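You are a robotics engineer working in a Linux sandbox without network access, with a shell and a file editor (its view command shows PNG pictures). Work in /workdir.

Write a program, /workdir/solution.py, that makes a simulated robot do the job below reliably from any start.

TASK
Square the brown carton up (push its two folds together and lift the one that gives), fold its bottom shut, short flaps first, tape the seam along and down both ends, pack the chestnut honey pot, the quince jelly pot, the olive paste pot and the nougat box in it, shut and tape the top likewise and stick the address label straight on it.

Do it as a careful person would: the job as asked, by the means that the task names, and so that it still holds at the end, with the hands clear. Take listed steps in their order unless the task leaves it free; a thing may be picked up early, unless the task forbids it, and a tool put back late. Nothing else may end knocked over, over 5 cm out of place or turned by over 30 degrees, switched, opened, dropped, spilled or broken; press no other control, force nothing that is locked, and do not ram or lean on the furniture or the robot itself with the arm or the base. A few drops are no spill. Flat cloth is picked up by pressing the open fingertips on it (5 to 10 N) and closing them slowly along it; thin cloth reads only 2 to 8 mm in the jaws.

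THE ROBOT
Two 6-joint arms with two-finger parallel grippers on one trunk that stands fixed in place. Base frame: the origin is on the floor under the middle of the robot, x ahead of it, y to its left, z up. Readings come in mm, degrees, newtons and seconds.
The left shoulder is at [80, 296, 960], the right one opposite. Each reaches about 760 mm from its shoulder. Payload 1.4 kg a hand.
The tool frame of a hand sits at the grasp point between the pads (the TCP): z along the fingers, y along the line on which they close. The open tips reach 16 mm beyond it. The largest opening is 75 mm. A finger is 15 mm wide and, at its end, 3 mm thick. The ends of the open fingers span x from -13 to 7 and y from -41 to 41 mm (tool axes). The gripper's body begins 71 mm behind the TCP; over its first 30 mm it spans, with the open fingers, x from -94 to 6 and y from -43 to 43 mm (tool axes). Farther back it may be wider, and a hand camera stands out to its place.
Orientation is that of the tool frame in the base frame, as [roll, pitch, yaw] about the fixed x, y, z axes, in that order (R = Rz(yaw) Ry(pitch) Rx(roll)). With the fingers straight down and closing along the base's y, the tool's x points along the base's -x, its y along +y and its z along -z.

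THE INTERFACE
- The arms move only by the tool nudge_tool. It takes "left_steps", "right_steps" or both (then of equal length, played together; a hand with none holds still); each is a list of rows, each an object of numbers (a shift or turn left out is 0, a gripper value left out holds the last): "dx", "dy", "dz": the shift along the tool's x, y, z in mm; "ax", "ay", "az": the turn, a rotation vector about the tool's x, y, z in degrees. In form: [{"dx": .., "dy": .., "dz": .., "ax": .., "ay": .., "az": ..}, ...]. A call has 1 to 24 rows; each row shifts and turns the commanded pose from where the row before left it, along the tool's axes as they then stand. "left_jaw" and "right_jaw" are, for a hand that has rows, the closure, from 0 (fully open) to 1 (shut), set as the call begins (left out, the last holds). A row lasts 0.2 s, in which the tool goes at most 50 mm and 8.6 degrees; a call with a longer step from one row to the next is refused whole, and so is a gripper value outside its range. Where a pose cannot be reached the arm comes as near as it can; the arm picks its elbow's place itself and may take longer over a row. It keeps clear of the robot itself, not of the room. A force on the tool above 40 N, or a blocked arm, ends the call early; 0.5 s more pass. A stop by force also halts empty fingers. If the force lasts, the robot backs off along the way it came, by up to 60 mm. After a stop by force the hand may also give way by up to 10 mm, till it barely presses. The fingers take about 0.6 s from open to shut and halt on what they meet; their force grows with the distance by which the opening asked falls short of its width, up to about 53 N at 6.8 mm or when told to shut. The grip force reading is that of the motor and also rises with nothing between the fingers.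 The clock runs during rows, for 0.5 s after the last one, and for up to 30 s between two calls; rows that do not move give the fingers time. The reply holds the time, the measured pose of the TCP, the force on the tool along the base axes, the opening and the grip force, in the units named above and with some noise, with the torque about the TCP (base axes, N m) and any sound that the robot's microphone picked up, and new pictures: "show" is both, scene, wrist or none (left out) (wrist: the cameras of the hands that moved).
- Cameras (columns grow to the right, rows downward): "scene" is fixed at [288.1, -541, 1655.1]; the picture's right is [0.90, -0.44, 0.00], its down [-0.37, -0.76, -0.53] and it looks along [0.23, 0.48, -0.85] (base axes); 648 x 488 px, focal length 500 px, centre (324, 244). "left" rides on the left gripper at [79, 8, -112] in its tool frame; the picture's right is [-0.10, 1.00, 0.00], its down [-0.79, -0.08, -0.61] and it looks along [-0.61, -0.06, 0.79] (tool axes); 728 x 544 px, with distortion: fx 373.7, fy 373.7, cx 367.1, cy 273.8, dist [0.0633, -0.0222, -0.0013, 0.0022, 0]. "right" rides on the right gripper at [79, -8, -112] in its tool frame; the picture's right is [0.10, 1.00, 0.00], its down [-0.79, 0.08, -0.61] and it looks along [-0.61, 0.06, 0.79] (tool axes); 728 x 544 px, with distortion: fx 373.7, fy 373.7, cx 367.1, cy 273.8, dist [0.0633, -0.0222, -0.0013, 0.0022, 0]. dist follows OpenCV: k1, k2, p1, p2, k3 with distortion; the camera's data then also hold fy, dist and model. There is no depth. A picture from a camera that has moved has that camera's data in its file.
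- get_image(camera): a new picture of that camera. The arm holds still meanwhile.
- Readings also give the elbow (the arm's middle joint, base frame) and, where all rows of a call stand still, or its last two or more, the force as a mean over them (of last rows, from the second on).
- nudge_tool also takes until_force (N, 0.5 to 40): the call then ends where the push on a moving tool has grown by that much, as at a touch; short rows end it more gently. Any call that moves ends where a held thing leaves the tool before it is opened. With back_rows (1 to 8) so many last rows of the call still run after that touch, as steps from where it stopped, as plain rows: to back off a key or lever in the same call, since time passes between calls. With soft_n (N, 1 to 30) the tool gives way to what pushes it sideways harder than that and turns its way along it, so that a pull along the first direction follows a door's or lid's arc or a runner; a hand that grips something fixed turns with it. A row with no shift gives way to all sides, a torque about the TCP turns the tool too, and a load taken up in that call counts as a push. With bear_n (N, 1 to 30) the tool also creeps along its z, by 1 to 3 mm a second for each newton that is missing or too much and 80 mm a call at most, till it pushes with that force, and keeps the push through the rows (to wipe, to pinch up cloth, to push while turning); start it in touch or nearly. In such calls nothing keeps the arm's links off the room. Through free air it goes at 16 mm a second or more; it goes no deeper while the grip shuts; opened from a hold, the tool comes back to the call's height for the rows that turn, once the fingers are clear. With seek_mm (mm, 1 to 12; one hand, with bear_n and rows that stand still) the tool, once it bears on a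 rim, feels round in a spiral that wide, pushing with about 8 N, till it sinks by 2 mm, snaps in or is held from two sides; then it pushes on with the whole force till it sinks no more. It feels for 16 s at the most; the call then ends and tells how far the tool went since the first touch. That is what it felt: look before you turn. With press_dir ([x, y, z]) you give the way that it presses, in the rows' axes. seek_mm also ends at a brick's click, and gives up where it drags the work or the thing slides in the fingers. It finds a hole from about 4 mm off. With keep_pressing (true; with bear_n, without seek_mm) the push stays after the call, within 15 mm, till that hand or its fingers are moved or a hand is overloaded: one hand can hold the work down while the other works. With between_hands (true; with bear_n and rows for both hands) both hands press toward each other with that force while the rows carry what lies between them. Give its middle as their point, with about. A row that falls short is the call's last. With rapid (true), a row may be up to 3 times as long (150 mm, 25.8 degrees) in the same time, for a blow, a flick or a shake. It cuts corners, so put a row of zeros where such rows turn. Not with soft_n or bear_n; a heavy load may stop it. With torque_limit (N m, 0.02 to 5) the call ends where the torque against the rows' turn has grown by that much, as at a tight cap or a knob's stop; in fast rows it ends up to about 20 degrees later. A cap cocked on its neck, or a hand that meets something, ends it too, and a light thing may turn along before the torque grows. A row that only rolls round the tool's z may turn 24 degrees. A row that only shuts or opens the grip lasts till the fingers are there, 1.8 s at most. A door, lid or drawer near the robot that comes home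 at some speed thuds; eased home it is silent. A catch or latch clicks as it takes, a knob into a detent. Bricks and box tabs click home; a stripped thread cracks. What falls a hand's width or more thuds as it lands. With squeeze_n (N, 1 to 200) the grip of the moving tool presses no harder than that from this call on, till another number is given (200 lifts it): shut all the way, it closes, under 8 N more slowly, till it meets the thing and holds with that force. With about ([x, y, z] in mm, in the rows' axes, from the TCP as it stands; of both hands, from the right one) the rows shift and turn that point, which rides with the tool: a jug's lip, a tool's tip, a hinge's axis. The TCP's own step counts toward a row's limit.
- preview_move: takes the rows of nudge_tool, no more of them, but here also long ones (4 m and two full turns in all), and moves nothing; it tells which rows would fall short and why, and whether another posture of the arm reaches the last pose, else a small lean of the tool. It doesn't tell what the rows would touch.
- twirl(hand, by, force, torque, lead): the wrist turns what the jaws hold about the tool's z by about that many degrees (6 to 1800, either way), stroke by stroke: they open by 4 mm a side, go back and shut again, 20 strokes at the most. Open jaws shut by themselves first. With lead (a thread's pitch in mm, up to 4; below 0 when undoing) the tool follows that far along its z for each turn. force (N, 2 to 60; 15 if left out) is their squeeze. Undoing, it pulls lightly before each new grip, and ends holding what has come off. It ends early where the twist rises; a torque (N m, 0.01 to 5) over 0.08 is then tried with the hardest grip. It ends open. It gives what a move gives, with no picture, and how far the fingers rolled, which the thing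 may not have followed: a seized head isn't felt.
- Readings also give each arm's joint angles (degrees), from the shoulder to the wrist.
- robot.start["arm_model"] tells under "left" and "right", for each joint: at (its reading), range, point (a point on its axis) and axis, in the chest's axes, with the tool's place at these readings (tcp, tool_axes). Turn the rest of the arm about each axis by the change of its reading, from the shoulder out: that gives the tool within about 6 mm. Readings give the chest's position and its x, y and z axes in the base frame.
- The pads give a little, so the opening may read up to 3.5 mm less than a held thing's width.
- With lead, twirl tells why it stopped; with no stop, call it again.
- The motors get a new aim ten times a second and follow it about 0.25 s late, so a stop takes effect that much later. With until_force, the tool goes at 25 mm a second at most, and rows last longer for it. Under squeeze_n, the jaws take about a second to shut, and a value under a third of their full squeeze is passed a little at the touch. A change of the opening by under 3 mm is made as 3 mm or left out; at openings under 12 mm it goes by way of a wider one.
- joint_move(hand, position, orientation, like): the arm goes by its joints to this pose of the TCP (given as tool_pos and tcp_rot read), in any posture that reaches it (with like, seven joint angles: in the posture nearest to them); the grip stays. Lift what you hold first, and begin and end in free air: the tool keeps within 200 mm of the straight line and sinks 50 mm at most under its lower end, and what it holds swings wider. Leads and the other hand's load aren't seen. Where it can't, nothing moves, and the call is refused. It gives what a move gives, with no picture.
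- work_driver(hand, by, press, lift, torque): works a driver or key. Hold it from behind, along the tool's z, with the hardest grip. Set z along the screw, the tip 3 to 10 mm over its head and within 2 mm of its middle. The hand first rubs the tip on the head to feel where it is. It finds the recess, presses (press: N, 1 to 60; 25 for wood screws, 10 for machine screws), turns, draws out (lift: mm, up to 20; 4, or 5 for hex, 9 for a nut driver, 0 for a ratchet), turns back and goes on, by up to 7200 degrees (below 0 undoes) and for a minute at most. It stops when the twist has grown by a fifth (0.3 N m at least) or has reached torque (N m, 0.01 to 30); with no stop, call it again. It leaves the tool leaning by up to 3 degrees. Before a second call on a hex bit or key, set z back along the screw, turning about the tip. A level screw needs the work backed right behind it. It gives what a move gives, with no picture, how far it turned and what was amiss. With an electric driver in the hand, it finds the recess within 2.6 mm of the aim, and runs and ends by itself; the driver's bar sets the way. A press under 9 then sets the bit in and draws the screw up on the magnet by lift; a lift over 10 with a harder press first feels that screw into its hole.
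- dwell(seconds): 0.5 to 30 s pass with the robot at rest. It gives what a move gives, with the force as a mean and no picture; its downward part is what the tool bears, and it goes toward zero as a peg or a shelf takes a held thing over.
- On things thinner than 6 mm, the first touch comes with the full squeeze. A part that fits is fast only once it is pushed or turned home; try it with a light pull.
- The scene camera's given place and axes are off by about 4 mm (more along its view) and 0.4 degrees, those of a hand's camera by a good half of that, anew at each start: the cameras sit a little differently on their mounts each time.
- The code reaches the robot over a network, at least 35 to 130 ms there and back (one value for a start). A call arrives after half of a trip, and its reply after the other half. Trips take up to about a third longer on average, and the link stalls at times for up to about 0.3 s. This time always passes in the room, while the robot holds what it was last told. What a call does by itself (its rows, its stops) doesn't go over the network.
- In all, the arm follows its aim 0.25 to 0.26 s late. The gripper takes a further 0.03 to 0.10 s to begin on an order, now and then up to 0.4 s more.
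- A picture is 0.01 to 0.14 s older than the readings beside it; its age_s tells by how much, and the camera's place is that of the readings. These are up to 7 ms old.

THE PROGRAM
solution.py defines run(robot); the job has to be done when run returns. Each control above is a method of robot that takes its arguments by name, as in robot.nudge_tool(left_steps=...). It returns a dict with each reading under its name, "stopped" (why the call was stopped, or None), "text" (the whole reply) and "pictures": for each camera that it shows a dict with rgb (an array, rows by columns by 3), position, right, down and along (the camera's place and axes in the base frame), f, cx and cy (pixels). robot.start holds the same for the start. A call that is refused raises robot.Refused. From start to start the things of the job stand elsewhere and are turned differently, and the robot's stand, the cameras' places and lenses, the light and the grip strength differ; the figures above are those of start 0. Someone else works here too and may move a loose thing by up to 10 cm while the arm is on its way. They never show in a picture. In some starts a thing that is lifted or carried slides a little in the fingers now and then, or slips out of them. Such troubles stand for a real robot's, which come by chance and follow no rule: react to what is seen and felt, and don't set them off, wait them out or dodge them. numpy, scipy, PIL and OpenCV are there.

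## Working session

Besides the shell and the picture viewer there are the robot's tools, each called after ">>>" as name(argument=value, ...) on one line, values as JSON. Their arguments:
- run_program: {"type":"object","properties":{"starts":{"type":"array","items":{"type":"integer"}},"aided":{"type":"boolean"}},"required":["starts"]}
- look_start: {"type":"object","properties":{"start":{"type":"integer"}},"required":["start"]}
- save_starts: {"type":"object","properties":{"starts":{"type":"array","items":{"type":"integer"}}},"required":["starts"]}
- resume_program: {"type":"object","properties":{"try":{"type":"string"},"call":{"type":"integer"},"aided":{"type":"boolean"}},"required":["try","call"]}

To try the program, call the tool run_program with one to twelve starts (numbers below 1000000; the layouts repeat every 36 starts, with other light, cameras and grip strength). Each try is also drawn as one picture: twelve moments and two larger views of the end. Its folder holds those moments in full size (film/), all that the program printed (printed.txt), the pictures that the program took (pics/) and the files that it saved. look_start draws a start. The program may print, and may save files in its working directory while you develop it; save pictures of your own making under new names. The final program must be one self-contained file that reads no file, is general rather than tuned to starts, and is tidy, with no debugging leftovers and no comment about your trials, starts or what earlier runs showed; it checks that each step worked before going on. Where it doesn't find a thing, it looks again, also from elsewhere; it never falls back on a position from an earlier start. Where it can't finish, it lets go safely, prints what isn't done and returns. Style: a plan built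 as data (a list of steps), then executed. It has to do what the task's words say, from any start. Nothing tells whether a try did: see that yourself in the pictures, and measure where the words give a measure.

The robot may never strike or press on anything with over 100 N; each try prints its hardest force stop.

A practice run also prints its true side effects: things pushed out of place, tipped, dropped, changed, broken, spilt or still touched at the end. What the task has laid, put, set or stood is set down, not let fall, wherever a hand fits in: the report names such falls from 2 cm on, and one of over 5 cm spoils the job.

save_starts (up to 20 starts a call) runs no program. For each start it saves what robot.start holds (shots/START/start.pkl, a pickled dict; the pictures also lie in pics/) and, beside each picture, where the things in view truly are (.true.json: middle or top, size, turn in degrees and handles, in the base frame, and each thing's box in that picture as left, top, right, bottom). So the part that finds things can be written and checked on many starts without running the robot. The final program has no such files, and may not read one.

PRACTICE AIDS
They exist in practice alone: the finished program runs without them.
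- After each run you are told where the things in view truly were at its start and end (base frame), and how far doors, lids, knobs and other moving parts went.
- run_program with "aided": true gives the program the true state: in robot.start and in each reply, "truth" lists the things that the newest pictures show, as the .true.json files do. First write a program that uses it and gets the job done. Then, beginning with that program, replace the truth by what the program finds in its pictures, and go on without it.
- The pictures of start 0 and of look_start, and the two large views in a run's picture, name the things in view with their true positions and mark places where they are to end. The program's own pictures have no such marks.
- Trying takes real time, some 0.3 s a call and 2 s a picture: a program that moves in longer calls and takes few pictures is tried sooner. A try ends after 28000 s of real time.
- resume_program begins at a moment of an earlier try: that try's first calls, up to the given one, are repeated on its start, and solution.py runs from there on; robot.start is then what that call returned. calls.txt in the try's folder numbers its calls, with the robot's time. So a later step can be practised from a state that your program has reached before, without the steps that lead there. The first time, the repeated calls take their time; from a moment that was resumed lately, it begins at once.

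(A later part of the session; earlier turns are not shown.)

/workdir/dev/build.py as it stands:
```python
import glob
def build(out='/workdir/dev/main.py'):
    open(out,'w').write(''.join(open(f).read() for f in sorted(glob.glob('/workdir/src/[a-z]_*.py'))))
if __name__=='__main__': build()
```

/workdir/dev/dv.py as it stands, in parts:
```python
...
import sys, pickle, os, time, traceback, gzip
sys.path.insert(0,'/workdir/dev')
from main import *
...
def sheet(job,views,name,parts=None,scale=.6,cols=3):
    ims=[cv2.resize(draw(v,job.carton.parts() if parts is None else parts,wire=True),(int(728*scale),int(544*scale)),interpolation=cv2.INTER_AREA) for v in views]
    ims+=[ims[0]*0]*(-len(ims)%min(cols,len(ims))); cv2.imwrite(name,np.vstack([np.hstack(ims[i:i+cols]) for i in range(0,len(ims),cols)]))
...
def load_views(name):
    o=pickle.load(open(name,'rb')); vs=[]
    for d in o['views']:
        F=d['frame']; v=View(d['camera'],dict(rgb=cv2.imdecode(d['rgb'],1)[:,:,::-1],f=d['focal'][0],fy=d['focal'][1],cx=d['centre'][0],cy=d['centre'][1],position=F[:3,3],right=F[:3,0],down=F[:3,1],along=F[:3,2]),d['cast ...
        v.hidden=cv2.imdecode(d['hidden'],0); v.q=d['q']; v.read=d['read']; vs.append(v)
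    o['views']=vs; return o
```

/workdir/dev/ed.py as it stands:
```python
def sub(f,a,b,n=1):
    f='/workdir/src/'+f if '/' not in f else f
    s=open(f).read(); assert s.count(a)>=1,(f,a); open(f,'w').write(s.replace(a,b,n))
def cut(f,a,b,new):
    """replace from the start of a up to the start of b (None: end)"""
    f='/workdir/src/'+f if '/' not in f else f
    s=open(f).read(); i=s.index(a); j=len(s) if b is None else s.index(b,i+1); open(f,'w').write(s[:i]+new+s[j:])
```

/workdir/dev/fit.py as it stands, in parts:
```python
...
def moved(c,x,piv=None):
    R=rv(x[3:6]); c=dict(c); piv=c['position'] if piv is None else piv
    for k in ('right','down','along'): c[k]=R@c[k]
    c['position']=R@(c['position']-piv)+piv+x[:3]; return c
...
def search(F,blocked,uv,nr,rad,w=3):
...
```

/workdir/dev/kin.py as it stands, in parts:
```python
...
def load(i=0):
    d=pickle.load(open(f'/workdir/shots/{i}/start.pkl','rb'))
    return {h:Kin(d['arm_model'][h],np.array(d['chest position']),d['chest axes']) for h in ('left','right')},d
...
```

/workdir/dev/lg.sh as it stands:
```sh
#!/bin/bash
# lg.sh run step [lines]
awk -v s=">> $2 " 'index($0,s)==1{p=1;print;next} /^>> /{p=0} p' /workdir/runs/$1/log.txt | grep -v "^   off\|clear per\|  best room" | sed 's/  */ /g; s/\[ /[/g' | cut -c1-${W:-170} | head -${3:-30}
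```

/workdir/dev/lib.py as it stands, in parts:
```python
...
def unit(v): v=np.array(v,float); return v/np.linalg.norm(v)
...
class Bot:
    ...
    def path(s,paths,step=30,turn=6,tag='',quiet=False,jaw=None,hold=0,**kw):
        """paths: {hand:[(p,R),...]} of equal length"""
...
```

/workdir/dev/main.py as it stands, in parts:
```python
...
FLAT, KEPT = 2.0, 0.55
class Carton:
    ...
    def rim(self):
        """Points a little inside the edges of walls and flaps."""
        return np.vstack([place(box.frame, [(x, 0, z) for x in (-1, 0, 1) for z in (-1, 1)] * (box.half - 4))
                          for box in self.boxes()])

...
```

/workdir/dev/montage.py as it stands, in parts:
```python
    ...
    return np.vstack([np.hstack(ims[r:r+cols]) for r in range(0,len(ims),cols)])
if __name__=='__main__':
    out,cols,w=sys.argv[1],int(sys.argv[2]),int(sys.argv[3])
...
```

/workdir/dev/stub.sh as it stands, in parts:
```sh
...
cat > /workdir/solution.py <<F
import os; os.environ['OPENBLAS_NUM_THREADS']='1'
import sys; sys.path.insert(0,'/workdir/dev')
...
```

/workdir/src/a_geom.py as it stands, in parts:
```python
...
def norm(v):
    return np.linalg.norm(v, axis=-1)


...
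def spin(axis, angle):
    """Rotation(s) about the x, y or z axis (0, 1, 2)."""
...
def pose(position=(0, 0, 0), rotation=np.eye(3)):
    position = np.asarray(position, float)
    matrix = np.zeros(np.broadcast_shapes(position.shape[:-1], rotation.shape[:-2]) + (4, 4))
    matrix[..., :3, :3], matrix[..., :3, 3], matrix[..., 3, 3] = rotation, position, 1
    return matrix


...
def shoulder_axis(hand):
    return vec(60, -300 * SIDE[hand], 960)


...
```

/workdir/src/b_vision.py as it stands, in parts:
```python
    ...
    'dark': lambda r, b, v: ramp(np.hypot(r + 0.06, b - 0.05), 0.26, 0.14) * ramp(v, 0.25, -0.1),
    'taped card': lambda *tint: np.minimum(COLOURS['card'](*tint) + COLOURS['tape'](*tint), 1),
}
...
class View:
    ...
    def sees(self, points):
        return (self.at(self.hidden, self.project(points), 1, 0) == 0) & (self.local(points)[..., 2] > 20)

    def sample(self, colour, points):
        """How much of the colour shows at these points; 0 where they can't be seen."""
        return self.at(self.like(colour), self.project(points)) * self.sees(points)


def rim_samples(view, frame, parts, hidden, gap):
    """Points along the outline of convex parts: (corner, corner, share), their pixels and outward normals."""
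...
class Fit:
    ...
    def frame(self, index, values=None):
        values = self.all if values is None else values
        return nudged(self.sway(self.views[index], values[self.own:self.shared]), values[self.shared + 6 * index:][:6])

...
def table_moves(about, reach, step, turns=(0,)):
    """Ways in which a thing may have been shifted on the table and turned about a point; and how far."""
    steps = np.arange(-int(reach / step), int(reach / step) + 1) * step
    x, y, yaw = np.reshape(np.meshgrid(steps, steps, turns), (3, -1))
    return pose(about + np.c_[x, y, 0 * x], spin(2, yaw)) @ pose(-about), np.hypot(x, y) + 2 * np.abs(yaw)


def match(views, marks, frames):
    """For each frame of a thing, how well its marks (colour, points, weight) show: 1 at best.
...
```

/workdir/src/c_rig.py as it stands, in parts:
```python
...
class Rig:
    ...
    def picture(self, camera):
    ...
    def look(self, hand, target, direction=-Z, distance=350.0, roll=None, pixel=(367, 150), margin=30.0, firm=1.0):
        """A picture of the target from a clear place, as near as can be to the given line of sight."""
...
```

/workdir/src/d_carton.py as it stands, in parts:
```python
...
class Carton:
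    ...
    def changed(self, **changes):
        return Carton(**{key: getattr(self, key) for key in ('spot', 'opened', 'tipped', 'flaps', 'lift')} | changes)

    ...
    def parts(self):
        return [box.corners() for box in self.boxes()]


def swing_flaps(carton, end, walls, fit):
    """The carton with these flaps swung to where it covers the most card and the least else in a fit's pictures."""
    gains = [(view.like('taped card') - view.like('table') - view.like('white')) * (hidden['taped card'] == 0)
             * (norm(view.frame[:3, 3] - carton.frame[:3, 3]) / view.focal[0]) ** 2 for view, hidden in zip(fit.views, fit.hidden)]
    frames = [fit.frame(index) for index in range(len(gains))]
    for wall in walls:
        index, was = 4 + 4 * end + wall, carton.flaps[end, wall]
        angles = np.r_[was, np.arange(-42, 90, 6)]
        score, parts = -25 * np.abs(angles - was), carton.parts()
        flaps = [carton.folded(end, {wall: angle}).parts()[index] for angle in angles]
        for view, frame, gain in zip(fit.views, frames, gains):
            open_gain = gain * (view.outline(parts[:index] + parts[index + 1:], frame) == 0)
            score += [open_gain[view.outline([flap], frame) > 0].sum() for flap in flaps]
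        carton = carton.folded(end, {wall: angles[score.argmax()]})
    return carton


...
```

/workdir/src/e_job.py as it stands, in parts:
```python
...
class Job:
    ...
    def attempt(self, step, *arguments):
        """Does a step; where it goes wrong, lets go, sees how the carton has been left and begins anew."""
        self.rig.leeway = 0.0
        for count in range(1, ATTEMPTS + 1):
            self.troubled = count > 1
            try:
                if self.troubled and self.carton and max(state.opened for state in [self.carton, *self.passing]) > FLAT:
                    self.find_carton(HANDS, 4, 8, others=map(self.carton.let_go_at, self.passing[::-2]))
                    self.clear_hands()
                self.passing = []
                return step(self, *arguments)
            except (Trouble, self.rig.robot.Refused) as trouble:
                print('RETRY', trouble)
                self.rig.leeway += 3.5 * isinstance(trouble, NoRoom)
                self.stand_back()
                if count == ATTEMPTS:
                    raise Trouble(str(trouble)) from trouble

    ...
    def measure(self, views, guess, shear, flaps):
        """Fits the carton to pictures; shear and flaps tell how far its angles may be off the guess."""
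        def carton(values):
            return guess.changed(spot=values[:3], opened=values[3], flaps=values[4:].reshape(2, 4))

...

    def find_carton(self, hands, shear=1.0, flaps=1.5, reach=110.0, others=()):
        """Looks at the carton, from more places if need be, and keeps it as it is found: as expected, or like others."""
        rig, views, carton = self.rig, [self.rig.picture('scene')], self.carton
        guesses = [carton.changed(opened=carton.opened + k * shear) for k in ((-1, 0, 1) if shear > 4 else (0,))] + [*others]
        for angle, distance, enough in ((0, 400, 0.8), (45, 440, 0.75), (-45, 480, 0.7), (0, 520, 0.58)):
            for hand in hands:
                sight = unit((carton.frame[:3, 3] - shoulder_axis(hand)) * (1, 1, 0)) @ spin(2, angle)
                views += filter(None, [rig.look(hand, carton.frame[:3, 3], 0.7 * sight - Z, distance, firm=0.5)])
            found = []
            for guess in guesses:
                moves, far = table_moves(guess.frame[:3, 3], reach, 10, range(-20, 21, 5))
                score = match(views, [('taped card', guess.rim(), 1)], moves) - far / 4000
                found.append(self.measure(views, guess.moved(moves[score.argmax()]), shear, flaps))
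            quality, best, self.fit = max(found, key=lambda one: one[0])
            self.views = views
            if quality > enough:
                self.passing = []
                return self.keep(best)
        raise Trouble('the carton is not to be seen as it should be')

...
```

```bash
cd /workdir; ls -d runs/*/pics | head -20; df -h /workdir | tail -1; cat > /tmp/fc.py <<'E'
import os; os.environ['OPENBLAS_NUM_THREADS']='1'
import sys; sys.path.insert(0,'/workdir/dev')
from dv import *
def mk(run,ck,fc):
    job,n,tr=pickle.load(open(f'/workdir/runs/{run}/ck_{ck}.pkl','rb'))
    o=load_views(f'/workdir/runs/{run}/fc_{fc}.pkl'); job.rig.things=o['things']; job.carton=o['was']
    return job,o
if __name__=='__main__':
    job,o=mk('090_start96',9,636); views=o['views']; was=o['was']
    for nv in (2,3,4):
      for t in (0,-90,90):
        guess=was.changed(tipped=t)
        moves, far = table_moves(guess.frame[:3, 3], 110, 10, range(-20, 21, 5))
        score = match(views[:nv], [('taped card', guess.rim(), 1)], moves) - far / 4000
        q,c,fit=job.measure(views[:nv], guess.moved(moves[score.argmax()]), 1, 3)
        print(nv,t,round(score.max(),2),guess.moved(moves[score.argmax()]).spot,round(q,2),fit.matched,c.spot,c.flaps[1])
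    print(was.spot)
    sheet(job,views,'/workdir/v/m.png',was.parts(),.8,2)
E
python /tmp/fc.py; cat src/b_vision.py
```

```text
/dev/vda        252G  2.1G   80G   3% /
2 0 0.91 [ 365.  -115.1 -148. ] 0.52 39 [ 362.6 -116.3 -148.1] [ 2.  -3.   0.8  1.2]
2 -90 0.9 [ 315.  -125.1 -148. ] 0.54 44 [ 320.7 -140.6 -148.3] [  1.6 -41.6   2.3   6. ]
2 90 0.89 [ 325.  -145.1 -148. ] 0.52 42 [ 326.8 -150.3 -148.2] [ 1.6 -2.   1.   1.2]
3 0 0.93 [ 355.  -105.1 -148. ] 0.61 86 [ 359.1 -109.8 -148.3] [ 1.5 -3.   0.8  1.2]
3 -90 0.92 [ 315.  -125.1 -148. ] 0.64 85 [ 324.3 -141.2 -148.5] [ -0.4 -41.5  -0.8   1.2]
3 90 0.92 [ 315.  -125.1 -148. ] 0.61 91 [ 319.4 -132.1 -148.7] [ 1.6 -1.6 -0.6  1.2]
4 0 0.93 [ 355.  -105.1 -148. ] 0.49 96 [ 359.1 -109.9 -148.3] [ 1.6 -3.   0.8  1.2]
4 -90 0.9 [ 355.  -185.1 -148. ] 0.79 177 [ 353.  -187.5 -148.3] [-0.1 -1.8 -0.5  2.2]
4 90 0.89 [ 315.  -125.1 -148. ] 0.51 99 [ 319.4 -132.3 -148.6] [ 1.6 -1.6 -0.7  1.2]
[ 395.  -155.1 -148. ]


# ---------------------------------------------------------------- pictures

TABLE_TINT = vec(-0.23, -0.25)


def ramp(values, zero, one):
    return np.clip((values - zero) / (one - zero), 0, 1)


def log_colours(rgb):
    """Per pixel: log(red / green), log(blue / green), log(green)."""
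    level = np.log(cv2.GaussianBlur(rgb.astype(np.float32), (0, 0), 0.8) + 4)
    return np.dstack([level[..., 0] - level[..., 1], level[..., 2] - level[..., 1], level[..., 1]])


def colour_cast(rgb):
    """A camera's colour cast and brightness, taken from the green table."""
    colours = log_colours(rgb)
    green = (colours[..., 0] < -0.05) & (colours[..., 1] < -0.1) & (colours[..., 2] > 3.8)
    if green.mean() < 0.01:
        return vec(0, 0, 4.8)
    return np.median(colours[green], 0) - np.r_[TABLE_TINT, 0]


COLOURS = {
    'table': lambda r, b, v: ramp(r, -0.04, -0.14) * ramp(b, 0, -0.1) * ramp(b, -0.85, -0.5) * ramp(v, -1.3, -0.9),
    'card': lambda r, b, v: (np.minimum(ramp(r, -0.2, 0.17), ramp(b, -0.1, -0.32)) * ramp(r, 0.5, 0.36)
                             * ramp(b, -0.85, -0.62) * ramp(v, -2.0, -1.3)),
    'red': lambda r, b, v: ramp(r, 0.1, 0.8) * ramp(b, -0.9, -0.55),
    'tape': lambda r, b, v: ramp(b, -0.45, -0.95) * ramp(r, 0.0, 0.25),
    'yellow': lambda r, b, v: ramp(r, -0.1, 0.02) * ramp(r, 0.32, 0.22) * ramp(b, -0.4, -0.52) * ramp(b, -1.0, -0.8),
    'olive': lambda r, b, v: ramp(b, -0.45, -0.75) * ramp(r, 0.1, -0.05),
    'other': lambda r, b, v: np.maximum.reduce([ramp(r, -0.18, 0), ramp(b, -0.4, -0.8), ramp(b, -0.15, 0.2)]),
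    'white': lambda r, b, v: ramp(np.hypot(r, b), 0.3, 0.1) * ramp(v, -0.1, 0.4),
    'blue': lambda r, b, v: ramp(b - r, 0.15, 0.6),
    'dark': lambda r, b, v: ramp(np.hypot(r + 0.06, b - 0.05), 0.26, 0.14) * ramp(v, 0.25, -0.1),
    'taped card': lambda *tint: np.minimum(COLOURS['card'](*tint) + COLOURS['tape'](*tint), 1),
}


def camera_frame(picture):
    axes_given = np.array([picture['right'], picture['down'], picture['along']], float).T
    return pose(picture['position'], Rotation.from_matrix(axes_given).as_matrix())


def own_hand_parts(width):
    """Convex parts of the gripper in the tool frame."""
    fingers = [[(x, s * (width / 2 + y), z) for x, y, z in
                [(-13, 0, 14), (7, 0, 14), (-13, 4, 14), (7, 4, 14), (5, 0, -68), (5, 28, -68), (5, 28, -55),
                 (-92, 0, -68), (-92, 28, -68), (-92, 0, -55), (-92, 28, -55)]] for s in (-1, 1)]
    return [np.array(finger, float) for finger in fingers] + [block((-94, 8), (-46, 46), (-112, -61)).corners()]


class View:
    """A picture free of distortion, with the camera's frame and the pixels that tell nothing."""

    def __init__(self, camera, picture, cast):
        self.camera, self.read = camera, camera_frame(picture)
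        self.frame, self.q = self.read, None
        self.focal, self.centre = vec(picture['f'], picture.get('fy', picture['f'])), vec(picture['cx'], picture['cy'])
        self.rgb = np.ascontiguousarray(picture['rgb'])
        self.hidden = np.zeros(self.rgb.shape[:2], np.uint8)
        if 'dist' in picture:
            lens = np.array([[self.focal[0], 0, self.centre[0]], [0, self.focal[1], self.centre[1]], [0, 0, 1]])
            self.rgb = cv2.undistort(self.rgb, lens, np.array(picture['dist'], float))
            inside = cv2.undistort(255 - self.hidden, lens, np.array(picture['dist'], float))
            self.hidden = cv2.dilate((inside < 250).astype(np.uint8), np.ones((5, 5)))
        self.colours = log_colours(self.rgb) - cast.astype(np.float32)
        self.likeness = {}

    def like(self, colour):
        if colour not in self.likeness:
            self.likeness[colour] = COLOURS[colour](*np.moveaxis(self.colours, 2, 0)).astype(np.float32)
        return self.likeness[colour]

    def local(self, points, frame=None):
        frame = self.frame if frame is None else frame
        return (np.asarray(points, float) - frame[:3, 3]) @ frame[:3, :3]

    def project(self, points, frame=None):
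        local = self.local(points, frame)
        return local[..., :2] / np.maximum(local[..., 2:], 8) * self.focal + self.centre

    def outline(self, parts, frame=None, grow=0):
        mask = np.zeros_like(self.hidden)
        for part in parts:
            if self.local(part, frame)[:, 2].max() > 8:
                hull = cv2.convexHull(np.clip(self.project(part, frame) * 8, -2e5, 2e5).astype(np.int32))
                cv2.fillConvexPoly(mask, hull, 1, shift=3)
        return cv2.dilate(mask, np.ones((2 * grow + 1,) * 2)) if grow else mask

    def hide_balls(self, middles, radii):
        for pixel, depth, radius in zip(self.project(middles), self.local(middles)[:, 2], radii):
            if depth > radius + 20 and np.abs(pixel).max() < 3000:
                cv2.circle(self.hidden, tuple(int(p) for p in pixel), int((radius + 5) * self.focal[0] / depth), 1, -1)

    def at(self, image, pixels, outside=0.0, order=1):
        return map_coordinates(image, [pixels[..., 1], pixels[..., 0]], order=order, cval=outside)

    def sees(self, points):
        return (self.at(self.hidden, self.project(points), 1, 0) == 0) & (self.local(points)[..., 2] > 20)

    def sample(self, colour, points):
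        """How much of the colour shows at these points; 0 where they can't be seen."""
        return self.at(self.like(colour), self.project(points)) * self.sees(points)


def rim_samples(view, frame, parts, hidden, gap):
    """Points along the outline of convex parts: (corner, corner, share), their pixels and outward normals."""
    corners, pairs, first = view.project(np.vstack(parts), frame), [], 0
    ahead = view.local(np.vstack(parts), frame)[:, 2] > 15
    for part in parts:
        hull = first + cv2.convexHull(corners[first:first + len(part)].astype(np.float32), returnPoints=False).ravel()
        if ahead[hull].all() and len(hull) > 2:
            pairs += list(zip(hull, np.roll(hull, -1)))
        first += len(part)
    pairs = np.array(pairs, int).reshape(-1, 2)
    counts = np.clip(norm(corners[pairs[:, 1]] - corners[pairs[:, 0]]) / gap + 0.7, 0, 40).astype(int)
    a, b = np.repeat(pairs, counts, 0).T
    share = np.concatenate([(np.arange(n) + 0.5) / n for n in counts if n] or [[]])[:, None]
    points = np.vstack(parts)
    pixels = view.project(points[a] * (1 - share) + points[b] * share, frame)
    along = unit(corners[b] - corners[a])
    normals = np.c_[along[:, 1], -along[:, 0]]
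    covered = view.outline(parts, frame)
    free = view.at(hidden, pixels, 1, 0) == 0
    for out in (1.6, 5):
        free &= view.at(covered, pixels + out * normals, 1, 0) == 0
    return a[free], b[free], share[free], pixels[free], normals[free]


def find_steps(view, image, hidden, pixels, normals, reach, width=3):
    """Where the image drops most along each normal: distance in pixels, and size of the drop."""
    steps = np.arange(-reach - width, reach + width + 1)
    lines = pixels[:, None] + steps[None, :, None] * normals[:, None]
    values, blind = view.at(image, lines), view.at(hidden, lines, 1, 0)
    count = 2 * reach + 1
    drop = sum(values[:, width - k:][:, :count] - values[:, width + k:][:, :count] for k in range(1, width + 1)) / width
    drop[(blind[:, :count] + blind[:, 2 * width:]) > 0] = 0
    best = np.clip((drop * (1 - 0.3 * (steps[width:-width] / reach) ** 2)).argmax(1), 1, count - 2)
    before, peak, after = (drop[np.arange(len(best)), best + k] for k in (-1, 0, 1))
    return best - reach + np.clip(0.5 * (before - after) / np.minimum(before - 2 * peak + after, -1e-6), -1, 1), peak


class Fit:
    """Fits the outlines of a model to pictures.

    shape(values) gives {colour: convex parts}; screens, in the same form, are where outlines can't be told.
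    Each camera may also lie a little off its frame. With sway, the cameras' frames depend on further
    unknowns: sway(view, extra) gives the frame.
    """

    def __init__(self, shape, guess, spread, views, reach=24, screens=(), sway=None, extra_spread=(), gap=12):
        self.shape, self.views, self.gap = shape, views, gap
        self.sway = sway or (lambda view, extra: view.frame)
        self.own, self.shared = len(guess), len(guess) + len(extra_spread)
        slack = [vec(.8, .8, .8, .12, .12, .12) if sway else vec(2.5, 2.5, 2.5, .5, .5, .5) for _ in views]
        self.prior = np.r_[guess, np.zeros(len(extra_spread) + 6 * len(views))]
        self.spread = np.concatenate([spread, extra_spread] + slack)
        self.all = self.prior.copy()
        self.hidden = [{colour: view.hidden | view.outline(parts, grow=2) for colour, parts in dict(screens).items()}
                       for view in views]
        for radius in [r for r in (48, 36, 24, 24, 16, 16, 10, 10, 6, 4, 4) if r <= reach]:
            self.improve(radius)
        self.values, self.extra = self.all[:self.own], self.all[self.own:self.shared]

    def frame(self, index, values=None):
        values = self.all if values is None else values
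        return nudged(self.sway(self.views[index], values[self.own:self.shared]), values[self.shared + 6 * index:][:6])

    def improve(self, radius):
        tiny, unit_steps = 1e-3, np.eye(len(self.all))
        shapes = [self.shape(self.all[:self.own] + tiny * step[:self.own]) for step in unit_steps[:self.own]]
        shape, slopes, misses, looked = self.shape(self.all[:self.own]), [], [], 0
        for index, view in enumerate(self.views):
            frame = self.frame(index)
            others = [*range(self.own, self.shared), *range(self.shared + 6 * index, self.shared + 6 * index + 6)]
            frames = [self.frame(index, self.all + tiny * unit_steps[k]) for k in others]
            for colour, parts in shape.items():
                hidden = self.hidden[index].get(colour, view.hidden)
                a, b, share, pixels, normals = rim_samples(view, frame, parts, hidden, self.gap)
                miss, drop = find_steps(view, view.like(colour), hidden, pixels, normals, radius)
                good, looked = drop > 0.3, looked + len(a)

                def across(model, camera):
                    points = np.vstack(model[colour])
                    moved = view.project(points[a] * (1 - share) + points[b] * share, camera) - pixels
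                    return (moved * normals).sum(1)[good] / tiny
                slope = np.zeros((good.sum(), len(self.all)))
                slope[:, :self.own] = np.transpose([across(model, frame) for model in shapes])
                slope[:, others] = np.transpose([across(shape, camera) for camera in frames])
                slopes.append(slope)
                misses.append(miss[good])
        slope, miss, scale = np.vstack(slopes), np.concatenate(misses), max(radius / 4, 0.9)
        change, stiffness = np.zeros(len(self.all)), self.spread ** -2.0
        for soften in (3, 1.5, 1, 1):
            weight = 1 / (1 + ((miss - slope @ change) / (scale * soften)) ** 2) / (2 * scale) ** 2
            system = slope.T @ (slope * weight[:, None]) + np.diag(stiffness)
            change = np.linalg.solve(system, slope.T @ (weight * miss) + stiffness * (self.prior - self.all))
        self.all = self.all + change
        self.matched = int((np.abs(miss - slope @ change) < 2).sum())
        self.quality = self.matched / max(looked, 1)
        self.system, self.doubt = system, np.sqrt(np.diag(np.linalg.inv(system)))[:self.own]


def table_moves(about, reach, step, turns=(0,)):
    """Ways in which a thing may have been shifted on the table and turned about a point; and how far."""
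    steps = np.arange(-int(reach / step), int(reach / step) + 1) * step
    x, y, yaw = np.reshape(np.meshgrid(steps, steps, turns), (3, -1))
    return pose(about + np.c_[x, y, 0 * x], spin(2, yaw)) @ pose(-about), np.hypot(x, y) + 2 * np.abs(yaw)


def match(views, marks, frames):
    """For each frame of a thing, how well its marks (colour, points, weight) show: 1 at best.

    Points may come with normals; they then count only where they face the camera.
    """
    score, turns = np.zeros(len(frames)), np.swapaxes(frames[:, :3, :3], 1, 2)
    for colour, given, weight in marks:
        given = np.asarray(given, float)
        points, shown, seen = given[:, :3] @ turns + frames[:, None, :3, 3], 0.0, 0.0
        for view in views:
            pixels = np.rint(view.project(points)).astype(int)
            column, row = (np.clip(pixels[..., k], 0, size - 1) for k, size in enumerate(view.hidden.shape[::-1]))
            sees = (view.hidden[row, column] == 0) & (column == pixels[..., 0]) & (row == pixels[..., 1])
            if given.shape[1] > 3:
                sees &= (unit(view.frame[:3, 3] - points) * (given[:, 3:] @ turns)).sum(-1) > 0.3
            shown, seen = shown + (view.like(colour)[row, column] * sees).mean(1), seen + sees.mean(1)
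        score += weight * (shown + 0.06) / (seen + 0.15)
    return scorels: cannot access 'runs/*/pics': No such file or directory
```

View /workdir/v/m.png

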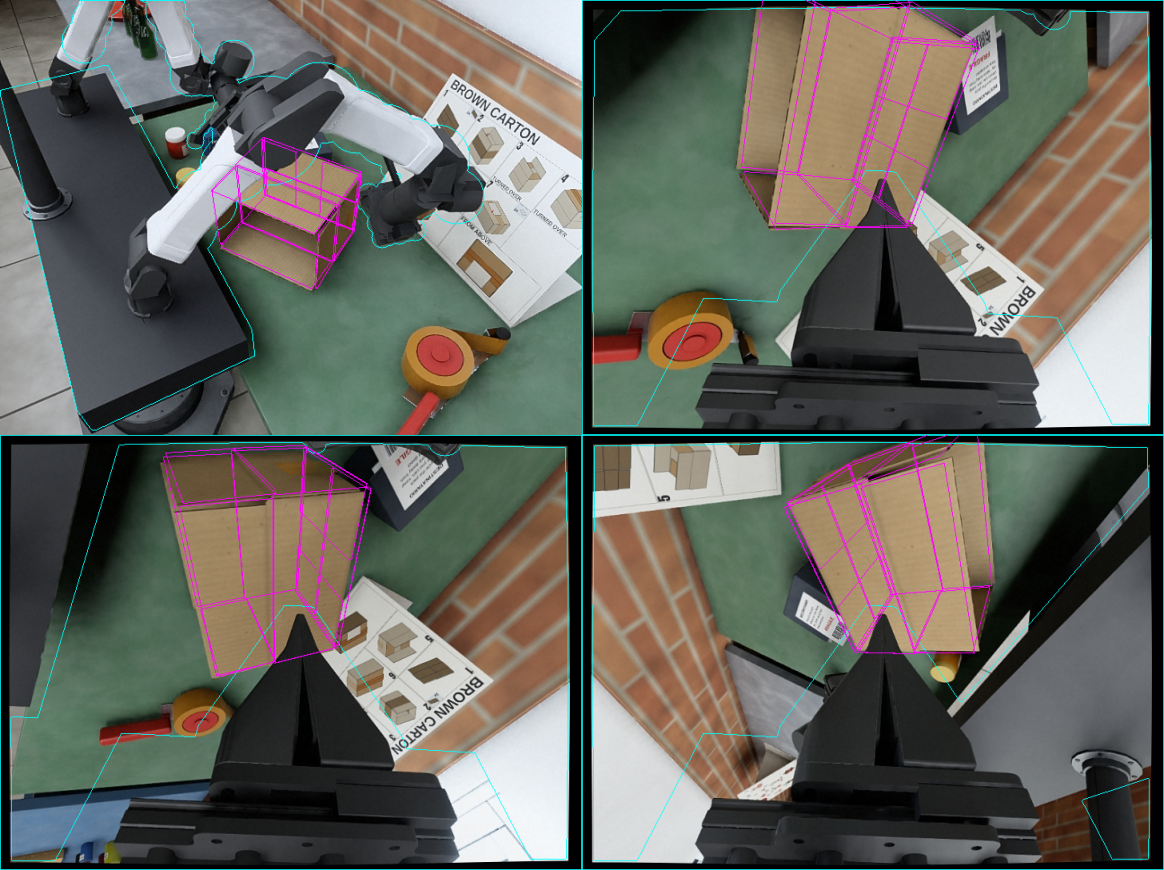

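```bash
cd /workdir; cat > /tmp/t1.py <<'E'
exec(open('/tmp/fc.py').read().split("if __name__")[0])
job,o=mk('090_start91',4,299); views=o['views']; was=o['was']
print(job.front,job.bench)
sheet(job,views[:4],'/workdir/v/m.png',was.parts(),.7,2)
E
python /tmp/t1.py; sed -n '277,300p' runs/090_start91/calls.txt | cut -c1-150; grep -h "\[past\]" -A1 runs/090_*/log.txt | cut -c1-120
```

```text
158.0 [ 400. -150.]
277 498.4 s nudge_tool
278 499.6 s nudge_tool
279 500.9 s nudge_tool
280 502.1 s nudge_tool
281 503.4 s nudge_tool
282 506.4 s nudge_tool
283 517.6 s nudge_tool
284 523.1 s nudge_tool
285 528.0 s nudge_tool
286 528.2 s get_image
287 531.7 s nudge_tool
288 533.3 s nudge_tool
289 534.6 s nudge_tool
290 545.1 s nudge_tool
291 545.3 s get_image
292 547.4 s nudge_tool
293 547.5 s get_image
294 553.2 s nudge_tool
295 553.3 s get_image
296 559.7 s nudge_tool
297 559.9 s get_image
298 564.8 s nudge_tool
299 564.9 s get_image
300 570.9 s nudge_tool
   [past] #189 bB-14 fB0 lB0 rB-1 C[512,-44,854] y97 t91 lw132 bT0 fT0 rT1
   #196 v2 fit [ 464.3 -119.7 -144.4] o86 B[ -1   1 -14  -1] T[ 0 -1  1  1] q0.98/121
--
   [past] #200 bB-12 lB1 rB-1 C[513,-48,852] y96 t90 lw133 bT0 fT1 rT1
   #207 v2 fit [ 460.  -119.1 -146.8] o88 B[ -1   1 -11  -1] T[-2  0  1  1] q0.95/100
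--
   [past] #223 bB-16 lB1 rB-1 C[477,-64,853] y97 t91 lw132 bT-4 fT-1 rT1
   #231 v2 fit [ 429.7 -117.7 -148.5] o88 B[  1   1 -14  -1] T[ 0  9 -1  0] q0.97/100
--
   [past] #167 bB-17 lB0 rB-1 C[469,-93,854] y97 t91 lw132 bT-0 fT0 rT0
   #175 v2 fit [ 421.5 -132.1 -144.7] o86 B[ -1   0 -16  -1] T[ 0  0  0 -1] q0.97/145
--
   [past] #275 bB-17 fB-0 lB1 rB-1 C[461,-53,854] y97 t91 lw132 bT0 fT1 rT0
   #282 v2 fit [ 401.  -116.6 -147.9] o89 B[ -1   1 -16  -1] T[1 0 1 1] q0.97/114
--
   [past] #204 bB-16 lB1 rB-1 C[472,-54,854] y98 t91 lw132 bT0 fT0 rT1
   #211 v2 fit [ 425.2 -120.9 -148.7] o90 B[ -1   1 -16  -1] T[ 1  2  0 -3] q0.98/141
--
   [past] #286 bB-14 lB0 rB-1 C[421,-107,853] y96 t91 lw133 bT0 fT0 rT1
   #299 v5 fit [ 401.5 -152.3 -146.8] o88 B[  0   0 -15  -1] T[ 1  0  0 -1] q0.41/141
--
   [past] #295 bB-16 lB-0 rB-1 C[426,-119,856] y99 t92 lw130 bT1 fT0 rT1
   #302 v2 fit [ 396.7 -156.  -148.7] o86 B[  0   0 -16  -1] T[ 0 -1  1  1] q0.98/158
```

View /workdir/v/m.png

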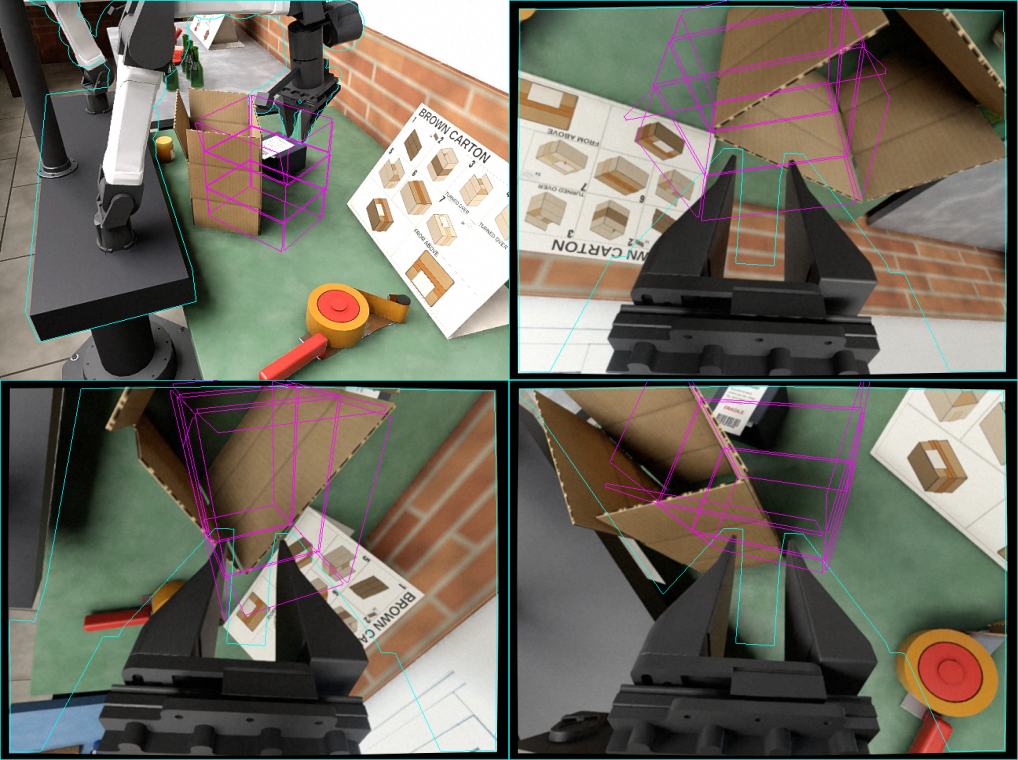

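```bash
cd /workdir; cp -r src dev/src_ctx14; cat > /tmp/e.py <<'E'
import sys; sys.path.insert(0,'/workdir/dev')
from ed import *
sub('d_carton.py','''def swing_flaps(''','''def likeliest_place(views, carton, reach, turns):
    """The carton shifted and turned to where its outline has the most card inside and the least outside."""
    (shifts, far), middle, best = table_moves(0 * Z, reach, 10), carton.frame[:3, 3], (-np.inf, carton)
    for angle in turns:
        turned = carton.moved(pose(middle, spin(2, angle)) @ pose(-middle))
        parts, shown, seen = turned.parts(), 0.0, 10.0
        for view in views:
            a, b, share, _, normals = rim_samples(view, view.frame, parts, 0 * view.hidden, 24)
            rim = np.vstack(parts)[a] * (1 - share) + np.vstack(parts)[b] * share + shifts[:, None, :3, 3]
            inside, outside = (rim + out * normals @ view.frame[:3, :2].T for out in (-10, 10))
            both = view.sees(inside) & view.sees(outside)
            shown += ((view.sample('taped card', inside) - view.sample('taped card', outside)) * both).sum(1)
            seen += both.sum(1)
        score = shown / seen - (far + 2 * abs(angle)) / 2500
        if score.max() > best[0]:
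            best = score.max(), turned.moved(shifts[score.argmax()])
    return best[1]


def swing_flaps(''')
E
python /tmp/e.py; python dev/build.py; cat > /tmp/t2.py <<'E'
exec(open('/tmp/fc.py').read().split("if __name__")[0])
import glob,re
def test(run,f):
    ck=0
    job,o=mk(run,1,f); views=o['views']; was=o['was']
    a=dict(zip(('hands','shear','flaps','reach'),o['a']))|o['k']; shear=a.get('shear',1); flaps=a.get('flaps',1.5); reach=a.get('reach',110)
    out=[]
    for new in (0,1):
        found=[]; t=time.time()
        for guess in [was.changed(opened=was.opened + k * shear) for k in ((-1, 0, 1) if shear > 4 else (0,))]:
            if new: g=likeliest_place(views,guess,reach,range(-20,21,5))
            else:
                moves, far = table_moves(guess.frame[:3, 3], reach, 10, range(-20, 21, 5))
                score = match(views, [('taped card', guess.rim(), 1)], moves) - far / 4000; g=guess.moved(moves[score.argmax()])
            found.append(job.measure(views,g,shear,flaps)+(g,))
        q,c,fit,g=max(found,key=lambda x:x[0]); out.append((q,c,norm(g.rim()-c.rim()).max(),time.time()-t))
    d=norm(out[0][1].rim()-out[1][1].rim()).max()
    return len(views),out[0][0],out[1][0],d,out[0][2],out[1][2],out[0][3],out[1][3]
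R=[]
for run in sys.argv[1:]:
    for f in sorted(int(re.search(r'fc_(\d+)',p)[1]) for p in glob.glob(f'/workdir/runs/{run}/fc_*.pkl')):
        r=test(run,f); R.append(r)
        if abs(r[1]-r[2])>.03 or r[3]>5: print(run,f,np.round(r,2).tolist(),flush=True)
print(len(R),np.round(np.mean(R,0),2).tolist())
E
(timeout 550 python /tmp/t2.py 090_start96 090_start107 090_start73 090_start91 > /tmp/o1 &  timeout 550 python /tmp/t2.py 090_start78 090_start85 090_start102 090_start75 > /tmp/o2; wait); cat /tmp/o1 /tmp/o2
```

```text
090_start96 283 [2.0, 0.92, 0.92, 5.16, 49.25, 27.0, 0.9, 0.97]
090_start96 636 [4.0, 0.49, 0.95, 62.63, 7.53, 6.82, 0.19, 0.39]
090_start91 173 [2.0, 0.39, 0.54, 129.1, 48.85, 45.15, 1.02, 1.2]
090_start91 275 [2.0, 0.92, 0.98, 21.09, 74.4, 16.91, 0.73, 1.05]
090_start91 299 [5.0, 0.36, 0.36, 83.31, 81.7, 48.28, 1.54, 2.58]
090_start91 320 [9.0, 0.48, 0.15, 72.19, 90.6, 101.62, 0.79, 1.39]
090_start91 340 [9.0, 0.41, 0.12, 204.58, 77.18, 124.52, 0.76, 1.39]
090_start91 361 [9.0, 0.48, 0.13, 198.43, 67.38, 105.14, 0.77, 1.37]
76 [2.75, 0.88, 0.88, 11.08, 23.37, 16.75, 0.36, 0.52]
090_start78 197 [2.0, 0.55, 0.71, 67.08, 29.89, 37.43, 0.99, 1.03]
090_start78 750 [2.0, 0.9, 0.93, 1.5, 39.4, 6.59, 0.21, 0.23]
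090_start85 244 [2.0, 0.92, 0.97, 5.18, 56.18, 9.4, 0.21, 0.23]
090_start85 332 [2.0, 0.92, 0.89, 3.0, 4.64, 12.08, 0.22, 0.23]
090_start85 503 [2.0, 0.75, 0.92, 29.41, 24.95, 8.48, 0.34, 0.33]
090_start85 524 [3.0, 0.61, 0.96, 47.73, 78.68, 7.56, 0.39, 0.42]
090_start85 698 [2.0, 0.85, 0.94, 3.95, 50.51, 3.68, 0.24, 0.35]
090_start102 160 [2.0, 0.99, 1.0, 6.07, 53.31, 19.25, 0.79, 1.05]
090_start102 178 [2.0, 0.85, 0.96, 5.68, 58.66, 20.21, 0.89, 1.01]
090_start102 278 [2.0, 0.95, 0.95, 10.75, 33.62, 9.54, 0.34, 0.47]
090_start75 222 [2.0, 0.78, 0.9, 8.03, 57.56, 13.59, 0.21, 0.24]
090_start75 571 [2.0, 0.83, 0.94, 7.78, 54.18, 8.66, 0.25, 0.35]
99 [2.12, 0.92, 0.93, 2.82, 21.98, 10.13, 0.3, 0.4]
```

```bash
cd /workdir; cat > /tmp/e.py <<'E'
import sys; sys.path.insert(0,'/workdir/dev')
from ed import *
cut('e_job.py','''        rig, views, carton = self.rig, [self.rig.picture('scene')], self.carton
        guesses =''','''            quality, best, self.fit''','''        rig, views, carton, turned = self.rig, [self.rig.picture('scene')], self.carton, 20
        for angle, distance, enough in ((0, 400, 0.82), (45, 440, 0.78), (-45, 480, 0.72), (0, 520, 0.58)):
            for hand in hands:
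                sight = unit((carton.frame[:3, 3] - shoulder_axis(hand)) * (1, 1, 0)) @ spin(2, angle)
                views += filter(None, [rig.look(hand, carton.frame[:3, 3], 0.7 * sight - Z, distance, firm=0.5)])
            if angle < 0:
                reach, turned, shear = 170, 70, shear if self.taped else 16
            guesses = [carton.changed(opened=max(carton.opened + k * shear, FLAT)) for k in ((-1, 0, 1) if shear > 4 else (0,))]
            found = [self.measure(views, likeliest_place(views, guess, reach, range(-turned, turned + 1, 5)), shear, flaps)
                     for guess in guesses + others]
''')
sub('e_job.py','reach=110.0, others=()):','reach=110.0, others=[]):')
sub('e_job.py','reach=110.0, others=[]):','reach=110.0, others=()):')
sub('e_job.py','for guess in guesses + others]','for guess in (*guesses, *others)]')
sub('e_job.py','others=map(self.carton.let_go_at, self.passing[::-2]))','others=[*map(self.carton.let_go_at, self.passing[::-2])])')
E
python /tmp/e.py; python dev/build.py; cat > /tmp/t3.py <<'E'
exec(open('/tmp/fc.py').read().split("if __name__")[0])
for run,f,nv in (('090_start91',299,4),('090_start91',320,7),('090_start91',173,2),('090_start78',197,2)):
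    job,o=mk(run,1,f); views=o['views'][:nv]; was=o['was']; t=time.time()
    for k in (-1,0,1):
        g=likeliest_place(views,was.changed(opened=was.opened+16*k),170,range(-70,71,5)); q,c,fit=job.measure(views,g,16,4); print(f,k,round(q,2),c.spot,round(c.opened))
    print(time.time()-t,o['got'].spot,o['got'].opened)
E
python /tmp/t3.py; W=200 dev/lg.sh 090_start91 3 70 | grep -v "^ [lr] tip" ;  W=200 dev/lg.sh 090_start91 3 70 | grep "^ r tip"
```

```text
299 -1 0.93 [ 311.4  -95.1 -192.8] 70
299 0 0.93 [ 311.4  -95.  -192.8] 70
299 1 0.47 [ 312.1  -95.  -192.6] 109
7.7372260093688965 [ 401.5 -152.3 -146.8] 88
320 -1 0.95 [ 311.6  -97.1 -192.4] 69
320 0 0.95 [ 311.7  -96.5 -192.5] 69
320 1 0.62 [ 330.4  -25.9 -192.6] 96
12.486060619354248 [ 401.5 -152.3 -146.8] 88
173 -1 0.89 [ 472.8 -137.   -12.6] 4
173 0 0.43 [ 467.3 -140.1  -12.5] 35
173 1 0.34 [ 412.9 -209.   -11.2] 81
3.2793140411376953 [ 474.9 -136.8  -12.3] 3.3960618176358115
197 -1 0.56 [470.7 -68.  -10.6] 25
197 0 0.51 [364.2 -49.5  -8.9] 53
197 1 0.67 [ 322.6 -134.    -9.6] 80
3.2231595516204834 [467.7 -62.7 -10.7] 3.398912984025315
>> 3 square the carton up 288s
 [pinned] #147 bB-25 fB-0 lB0 rB0 C[476,-141,722] y-102 t0 !quince jelly[436,272,753] y27 t0 lw2 !olive paste [350,326,753] y132 t0 bT-1 fT1
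 l p[335.4 -187.9 728. ] lag[-21. 10. -34.7] [0.8 8.8 -0.5] F[-7.1 1.1 25.6] w0.0 q[71 77 47 38 118 -36]
 r p[255.8 -389.4 1010.5] lag[-1.5 -1.7 1.2] [-0.3 0.3 0.4] F[-0.1 1.1 -1.6] w0.0 q[-25 -15 110 72 90 1]
 [raised] #162 bB-21 fB-0 lB-1 rB1 C[480,-141,722] y-103 t0 lw4 bT-1 rT1
 l p[338.7 -187.4 728.7] lag[-24.3 9.5 -35.3] [0.9 10. -0.9] F[-5.9 0.7 24.1] w0.0 q[71 77 47 37 119 -36]
 r p[372.2 -174.4 888.8] lag[-0.3 1.1 -0.9] [-0.9 -0.4 -0.6] F[3. -0.7 -0.8] w30.0 q[0 25 110 44 44 16]
 #173 v2 fit [474.9 -136.8 -12.3] o3 B[0 0 -19 -18] T[0 1 1 0] q0.89/102
RETRY the carton has stayed flat
 #181 v3 fit [474.1 -136. -12.2] o4 B[3 0 -11 0] T[1 0 0 -2] q0.96/209
right [15.2 9.2 18.8] [367.3 -141. 885.7] [91.7 7. -39.2] [26.8 -12.4 -95.5]
slide [477.6 -133.6 -12.2] [477.6 -133.6 -12.2] 130
 [pinned] #231 bB-29 fB-0 lB-1 rB0 C[482,-141,722] y-103 t0 lw2 bT-1 fT1
 l p[340. -184.2 727.2] lag[-22.1 9.5 -35.5] [0.3 9.3 -0.8] F[-4.9 0.2 24.7] w0.0 q[71 76 49 35 119 -37]
 r p[256.7 -390. 1013. ] lag[-2.4 -1.2 -1.3] [-0.3 0.2 0.5] F[1.7 -1.1 1.2] w0.0 q[-25 -15 109 72 90 1]
 [raised] #246 bB-4 fB2 lB3 rB-13 C[483,-157,725] y-104 t2 lw105 bT-1 rT1
 l p[340.6 -194. 727.8] lag[-22.7 19.3 -36. ] [2.4 9.7 0.2] F[-7.6 -1.1 22.1] w0.0 q[71 76 49 33 118 -38]
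 r p[369.3 -176.4 887.5] lag[16.1 6.6 -1.4] [0.4 -3.1 -1.8] F[-1.7 -11.6 6.5] w31.3 q[3 23 109 46 53 17]
 #257 v2 fit [481.6 -145.1 -14.5] o49 B[2 0 -18 -1] T[1 0 1 -1] q0.99/80
 [end] #258 bB-14 fB-0 lB1 rB-2 C[485,-154,722] y-105 t0 lw50 bT-1 rT1
== 3 call 258 t454.0
 r tip [-90.1 -280.2 13.8] miss [-3. 0.1 -4.4] F [-0. -9.4 20.3]
 r tip [-90.8 -272.5 7.4] miss [-2.4 -1.6 -5.9] F [0.8 -15.9 34.3]
 r tip [-84.7 -262.1 8.2] miss [-8.4 -8. -6.7] F [-0.1 -17.6 27.7]
 r tip [-82.1 -262.6 15.1] miss [-11. -6.6 3. ] F [5.1 -12.9 3.5]
 r tip [-88.2 -258.3 42.5] miss [-5. -5.6 2.7] F [4.6 -8.8 -2.2]
 r tip [-98.9 -246. 76.5] miss [5.8 -3.1 3.7] F [3.8 -6.9 -6.6]
 r tip [-111.3 -202.8 127.3] miss [18.3 -21.6 -15.1] F [-3.2 1.2 0.5]
 r tip [-105.5 -178.1 146.3] miss [12.7 -14.3 -10.2] F [-3.4 0.8 0.3]
 r tip [-101.3 -147.1 151.4] miss [8.7 -8.2 -0.9] F [-2.8 0.1 0.3]
 r tip [-91.1 -107.5 152.9] miss [-1.5 -8.2 1.6] F [3.6 -0.3 -1.3]
 r tip [-91.1 -59.3 147.6] miss [-1.5 -8.9 -0.6] F [3.1 -0.1 -0.8]
 r tip [-90.2 -279. 13.3] miss [-2.9 -1.1 -3.8] F [0.5 -6.6 15.1]
 r tip [-92.5 -272.9 8.2] miss [-0.7 -1.2 -6.7] F [1.5 -15.2 29.3]
 r tip [-86.8 -262. 9. ] miss [-6.4 -8.1 -7.5] F [-0.1 -18.8 23.5]
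 r tip [-84.7 -262.3 16.5] miss [-8.4 -6.9 1.7] F [4.6 -12.1 3.9]
 r tip [-89.4 -258.5 43.7] miss [-3.8 -5.6 1.5] F [5.7 -8.9 -0.7]
 r tip [-97.5 -242.7 79. ] miss [4.4 -6.4 1.3] F [2. -6.1 -5.9]
 r tip [-104.3 -209.1 120.3] miss [11.3 -15.2 -8.1] F [-2. -2. 0.]
 r tip [-102.3 -181.3 139.1] miss [9.5 -10.9 -3. ] F [-3. -2. 0.6]
 r tip [-100.2 -149.8 149.8] miss [7.5 -5.3 0.5] F [-3.7 -2.4 1.2]
 r tip [-94.9 -109.6 156.9] miss [2.2 -5.8 -2.6] F [-3.2 -2.9 0.8]
 r tip [-96.8 -68.3 146.6] miss [4.1 0.2 0.3] F [0.9 -11.7 6.5]
```

```bash
cd /workdir; for r in 78 102 96 73 85; do echo $r; W=200 dev/lg.sh 090_start$r 3 90 | grep "^ r tip" | head -11 | sed 's/\.[0-9]*//g; s/ r tip //' | awk '{printf "%s | ", $0} END{print ""}' | sed 's/miss/m/g'; done
```

```text
78
[-91 -276 13] m [-1 -4 -4] F [0 -4 9] | [-92 -267 8] m [-0 -6 -7] F [4 -11 19] | [-88 -261 10] m [-4 -8 -8] F [3 -13 13] | [-88 -260 17] m [-4 -9 0] F [4 -8 -3] | [-90 -256 46] m [-2 -7 -1 ] F [3 -6 -2] | [-91 -247 75] m [-1 -1 4] F [1 -6 -10] | [-81 -239 94] m [-11 14 18] F [-0 -8 -13] | [-99 -191 149] m [6 -0 -13] F [-2 0 0] | [-98 -159 152] m [6 4 -2] F [-3 -0 -0] | [-86 -119 151] m [-6 3 3] F [-0 -0 -0] | [-89 -71 146] m [-2 3 0] F [0 0 1] | 
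102
[-92 -277 11] m [-0 -2 -1] F [-0 -0 1] | [-93 -272 5] m [1 -1 -3] F [1 -6 9] | [-93 -265 7] m [0 -4 -5] F [3 -13 4] | [-94 -254 28] m [2 -15 -10 ] F [1 -2 -3] | [-95 -245 55] m [2 -18 -10 ] F [0 -0 -4] | [-93 -231 86] m [1 -18 -6 ] F [-0 -1 -4] | [-93 -207 116] m [0 -16 -4] F [0 -2 -3] | [-93 -177 135] m [0 -15 0] F [-0 -3 -2] | [-90 -139 149] m [-1 -15 0] F [-3 -3 1] | [-90 -96 155] m [-1 -19 -1] F [-3 -3 3 ] | [-90 -44 149] m [-1 -23 -2] F [-1 -2 3] | 
96
[-92 -279 12] m [-0 -1 -2] F [-0 -2 5] | [-92 -271 6] m [-0 -2 -4] F [1 -6 11] | [-90 -258 9 ] m [-2 -11 -7] F [2 -10 4] | [-90 -256 18] m [-2 -13 0 ] F [2 -7 -2] | [-91 -250 47] m [-1 -13 -2] F [2 -5 -2] | [-93 -232 88] m [0 -17 -8] F [1 -3 -2] | [-95 -208 116] m [2 -16 -3] F [1 -4 -1] | [-96 -180 136] m [3 -12 -0] F [0 -3 -3] | [-95 -150 148] m [2 -4 1] F [-0 -2 0] | [-94 -105 155] m [1 -9 -0] F [1 -2 1] | [-93 -56 150] m [0 -11 -3] F [-0 -3 2] | 
73
[-92 -278 14] m [-0 -2 -4] F [0 -3 9] | [-93 -274 7] m [0 -0 -5] F [4 -13 18] | [-89 -262 8] m [-3 -7 -7] F [0 -16 12] | [-87 -259 16] m [-5 -9 2] F [2 -11 -3] | [-89 -255 44] m [-3 -8 1] F [5 -10 -1] | [-97 -232 87] m [4 -17 -6] F [2 -5 -0] | [-99 -204 119 ] m [6 -19 -6] F [-3 -2 -0] | [-99 -188 133 ] m [7 -3 3] F [-6 -8 -1] | [-102 -149 152] m [9 -5 -2] F [-2 -3 0] | [-94 -108 158] m [1 -7 -3] F [-2 -4 1] | [-91 -54 151] m [-1 -13 -4] F [1 -1 2] | 
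85
[-93 -279 13] m [0 -1 -3] F [0 -2 6] | [-93 -270 6] m [1 -3 -4] F [4 -7 10] | [-90 -256 10 ] m [-2 -14 -8] F [3 -5 2] | [-91 -254 20] m [-1 -14 -2] F [0 -7 -2] | [-90 -250 48] m [-1 -14 -2] F [1 -3 -3] | [-84 -241 75] m [-8 -7 5] F [2 -6 -9] | [-94 -210 121] m [2 -14 -9] F [-0 -0 -2] | [-98 -181 140] m [6 -10 -4] F [-1 -2 -3] | [-99 -148 152] m [7 -6 -2] F [1 -3 1] | [-101 -107 160] m [8 -8 -6] F [-7 -3 3] | [-90 -54 150] m [-2 -13 -3] F [-6 -3 4] | 
```

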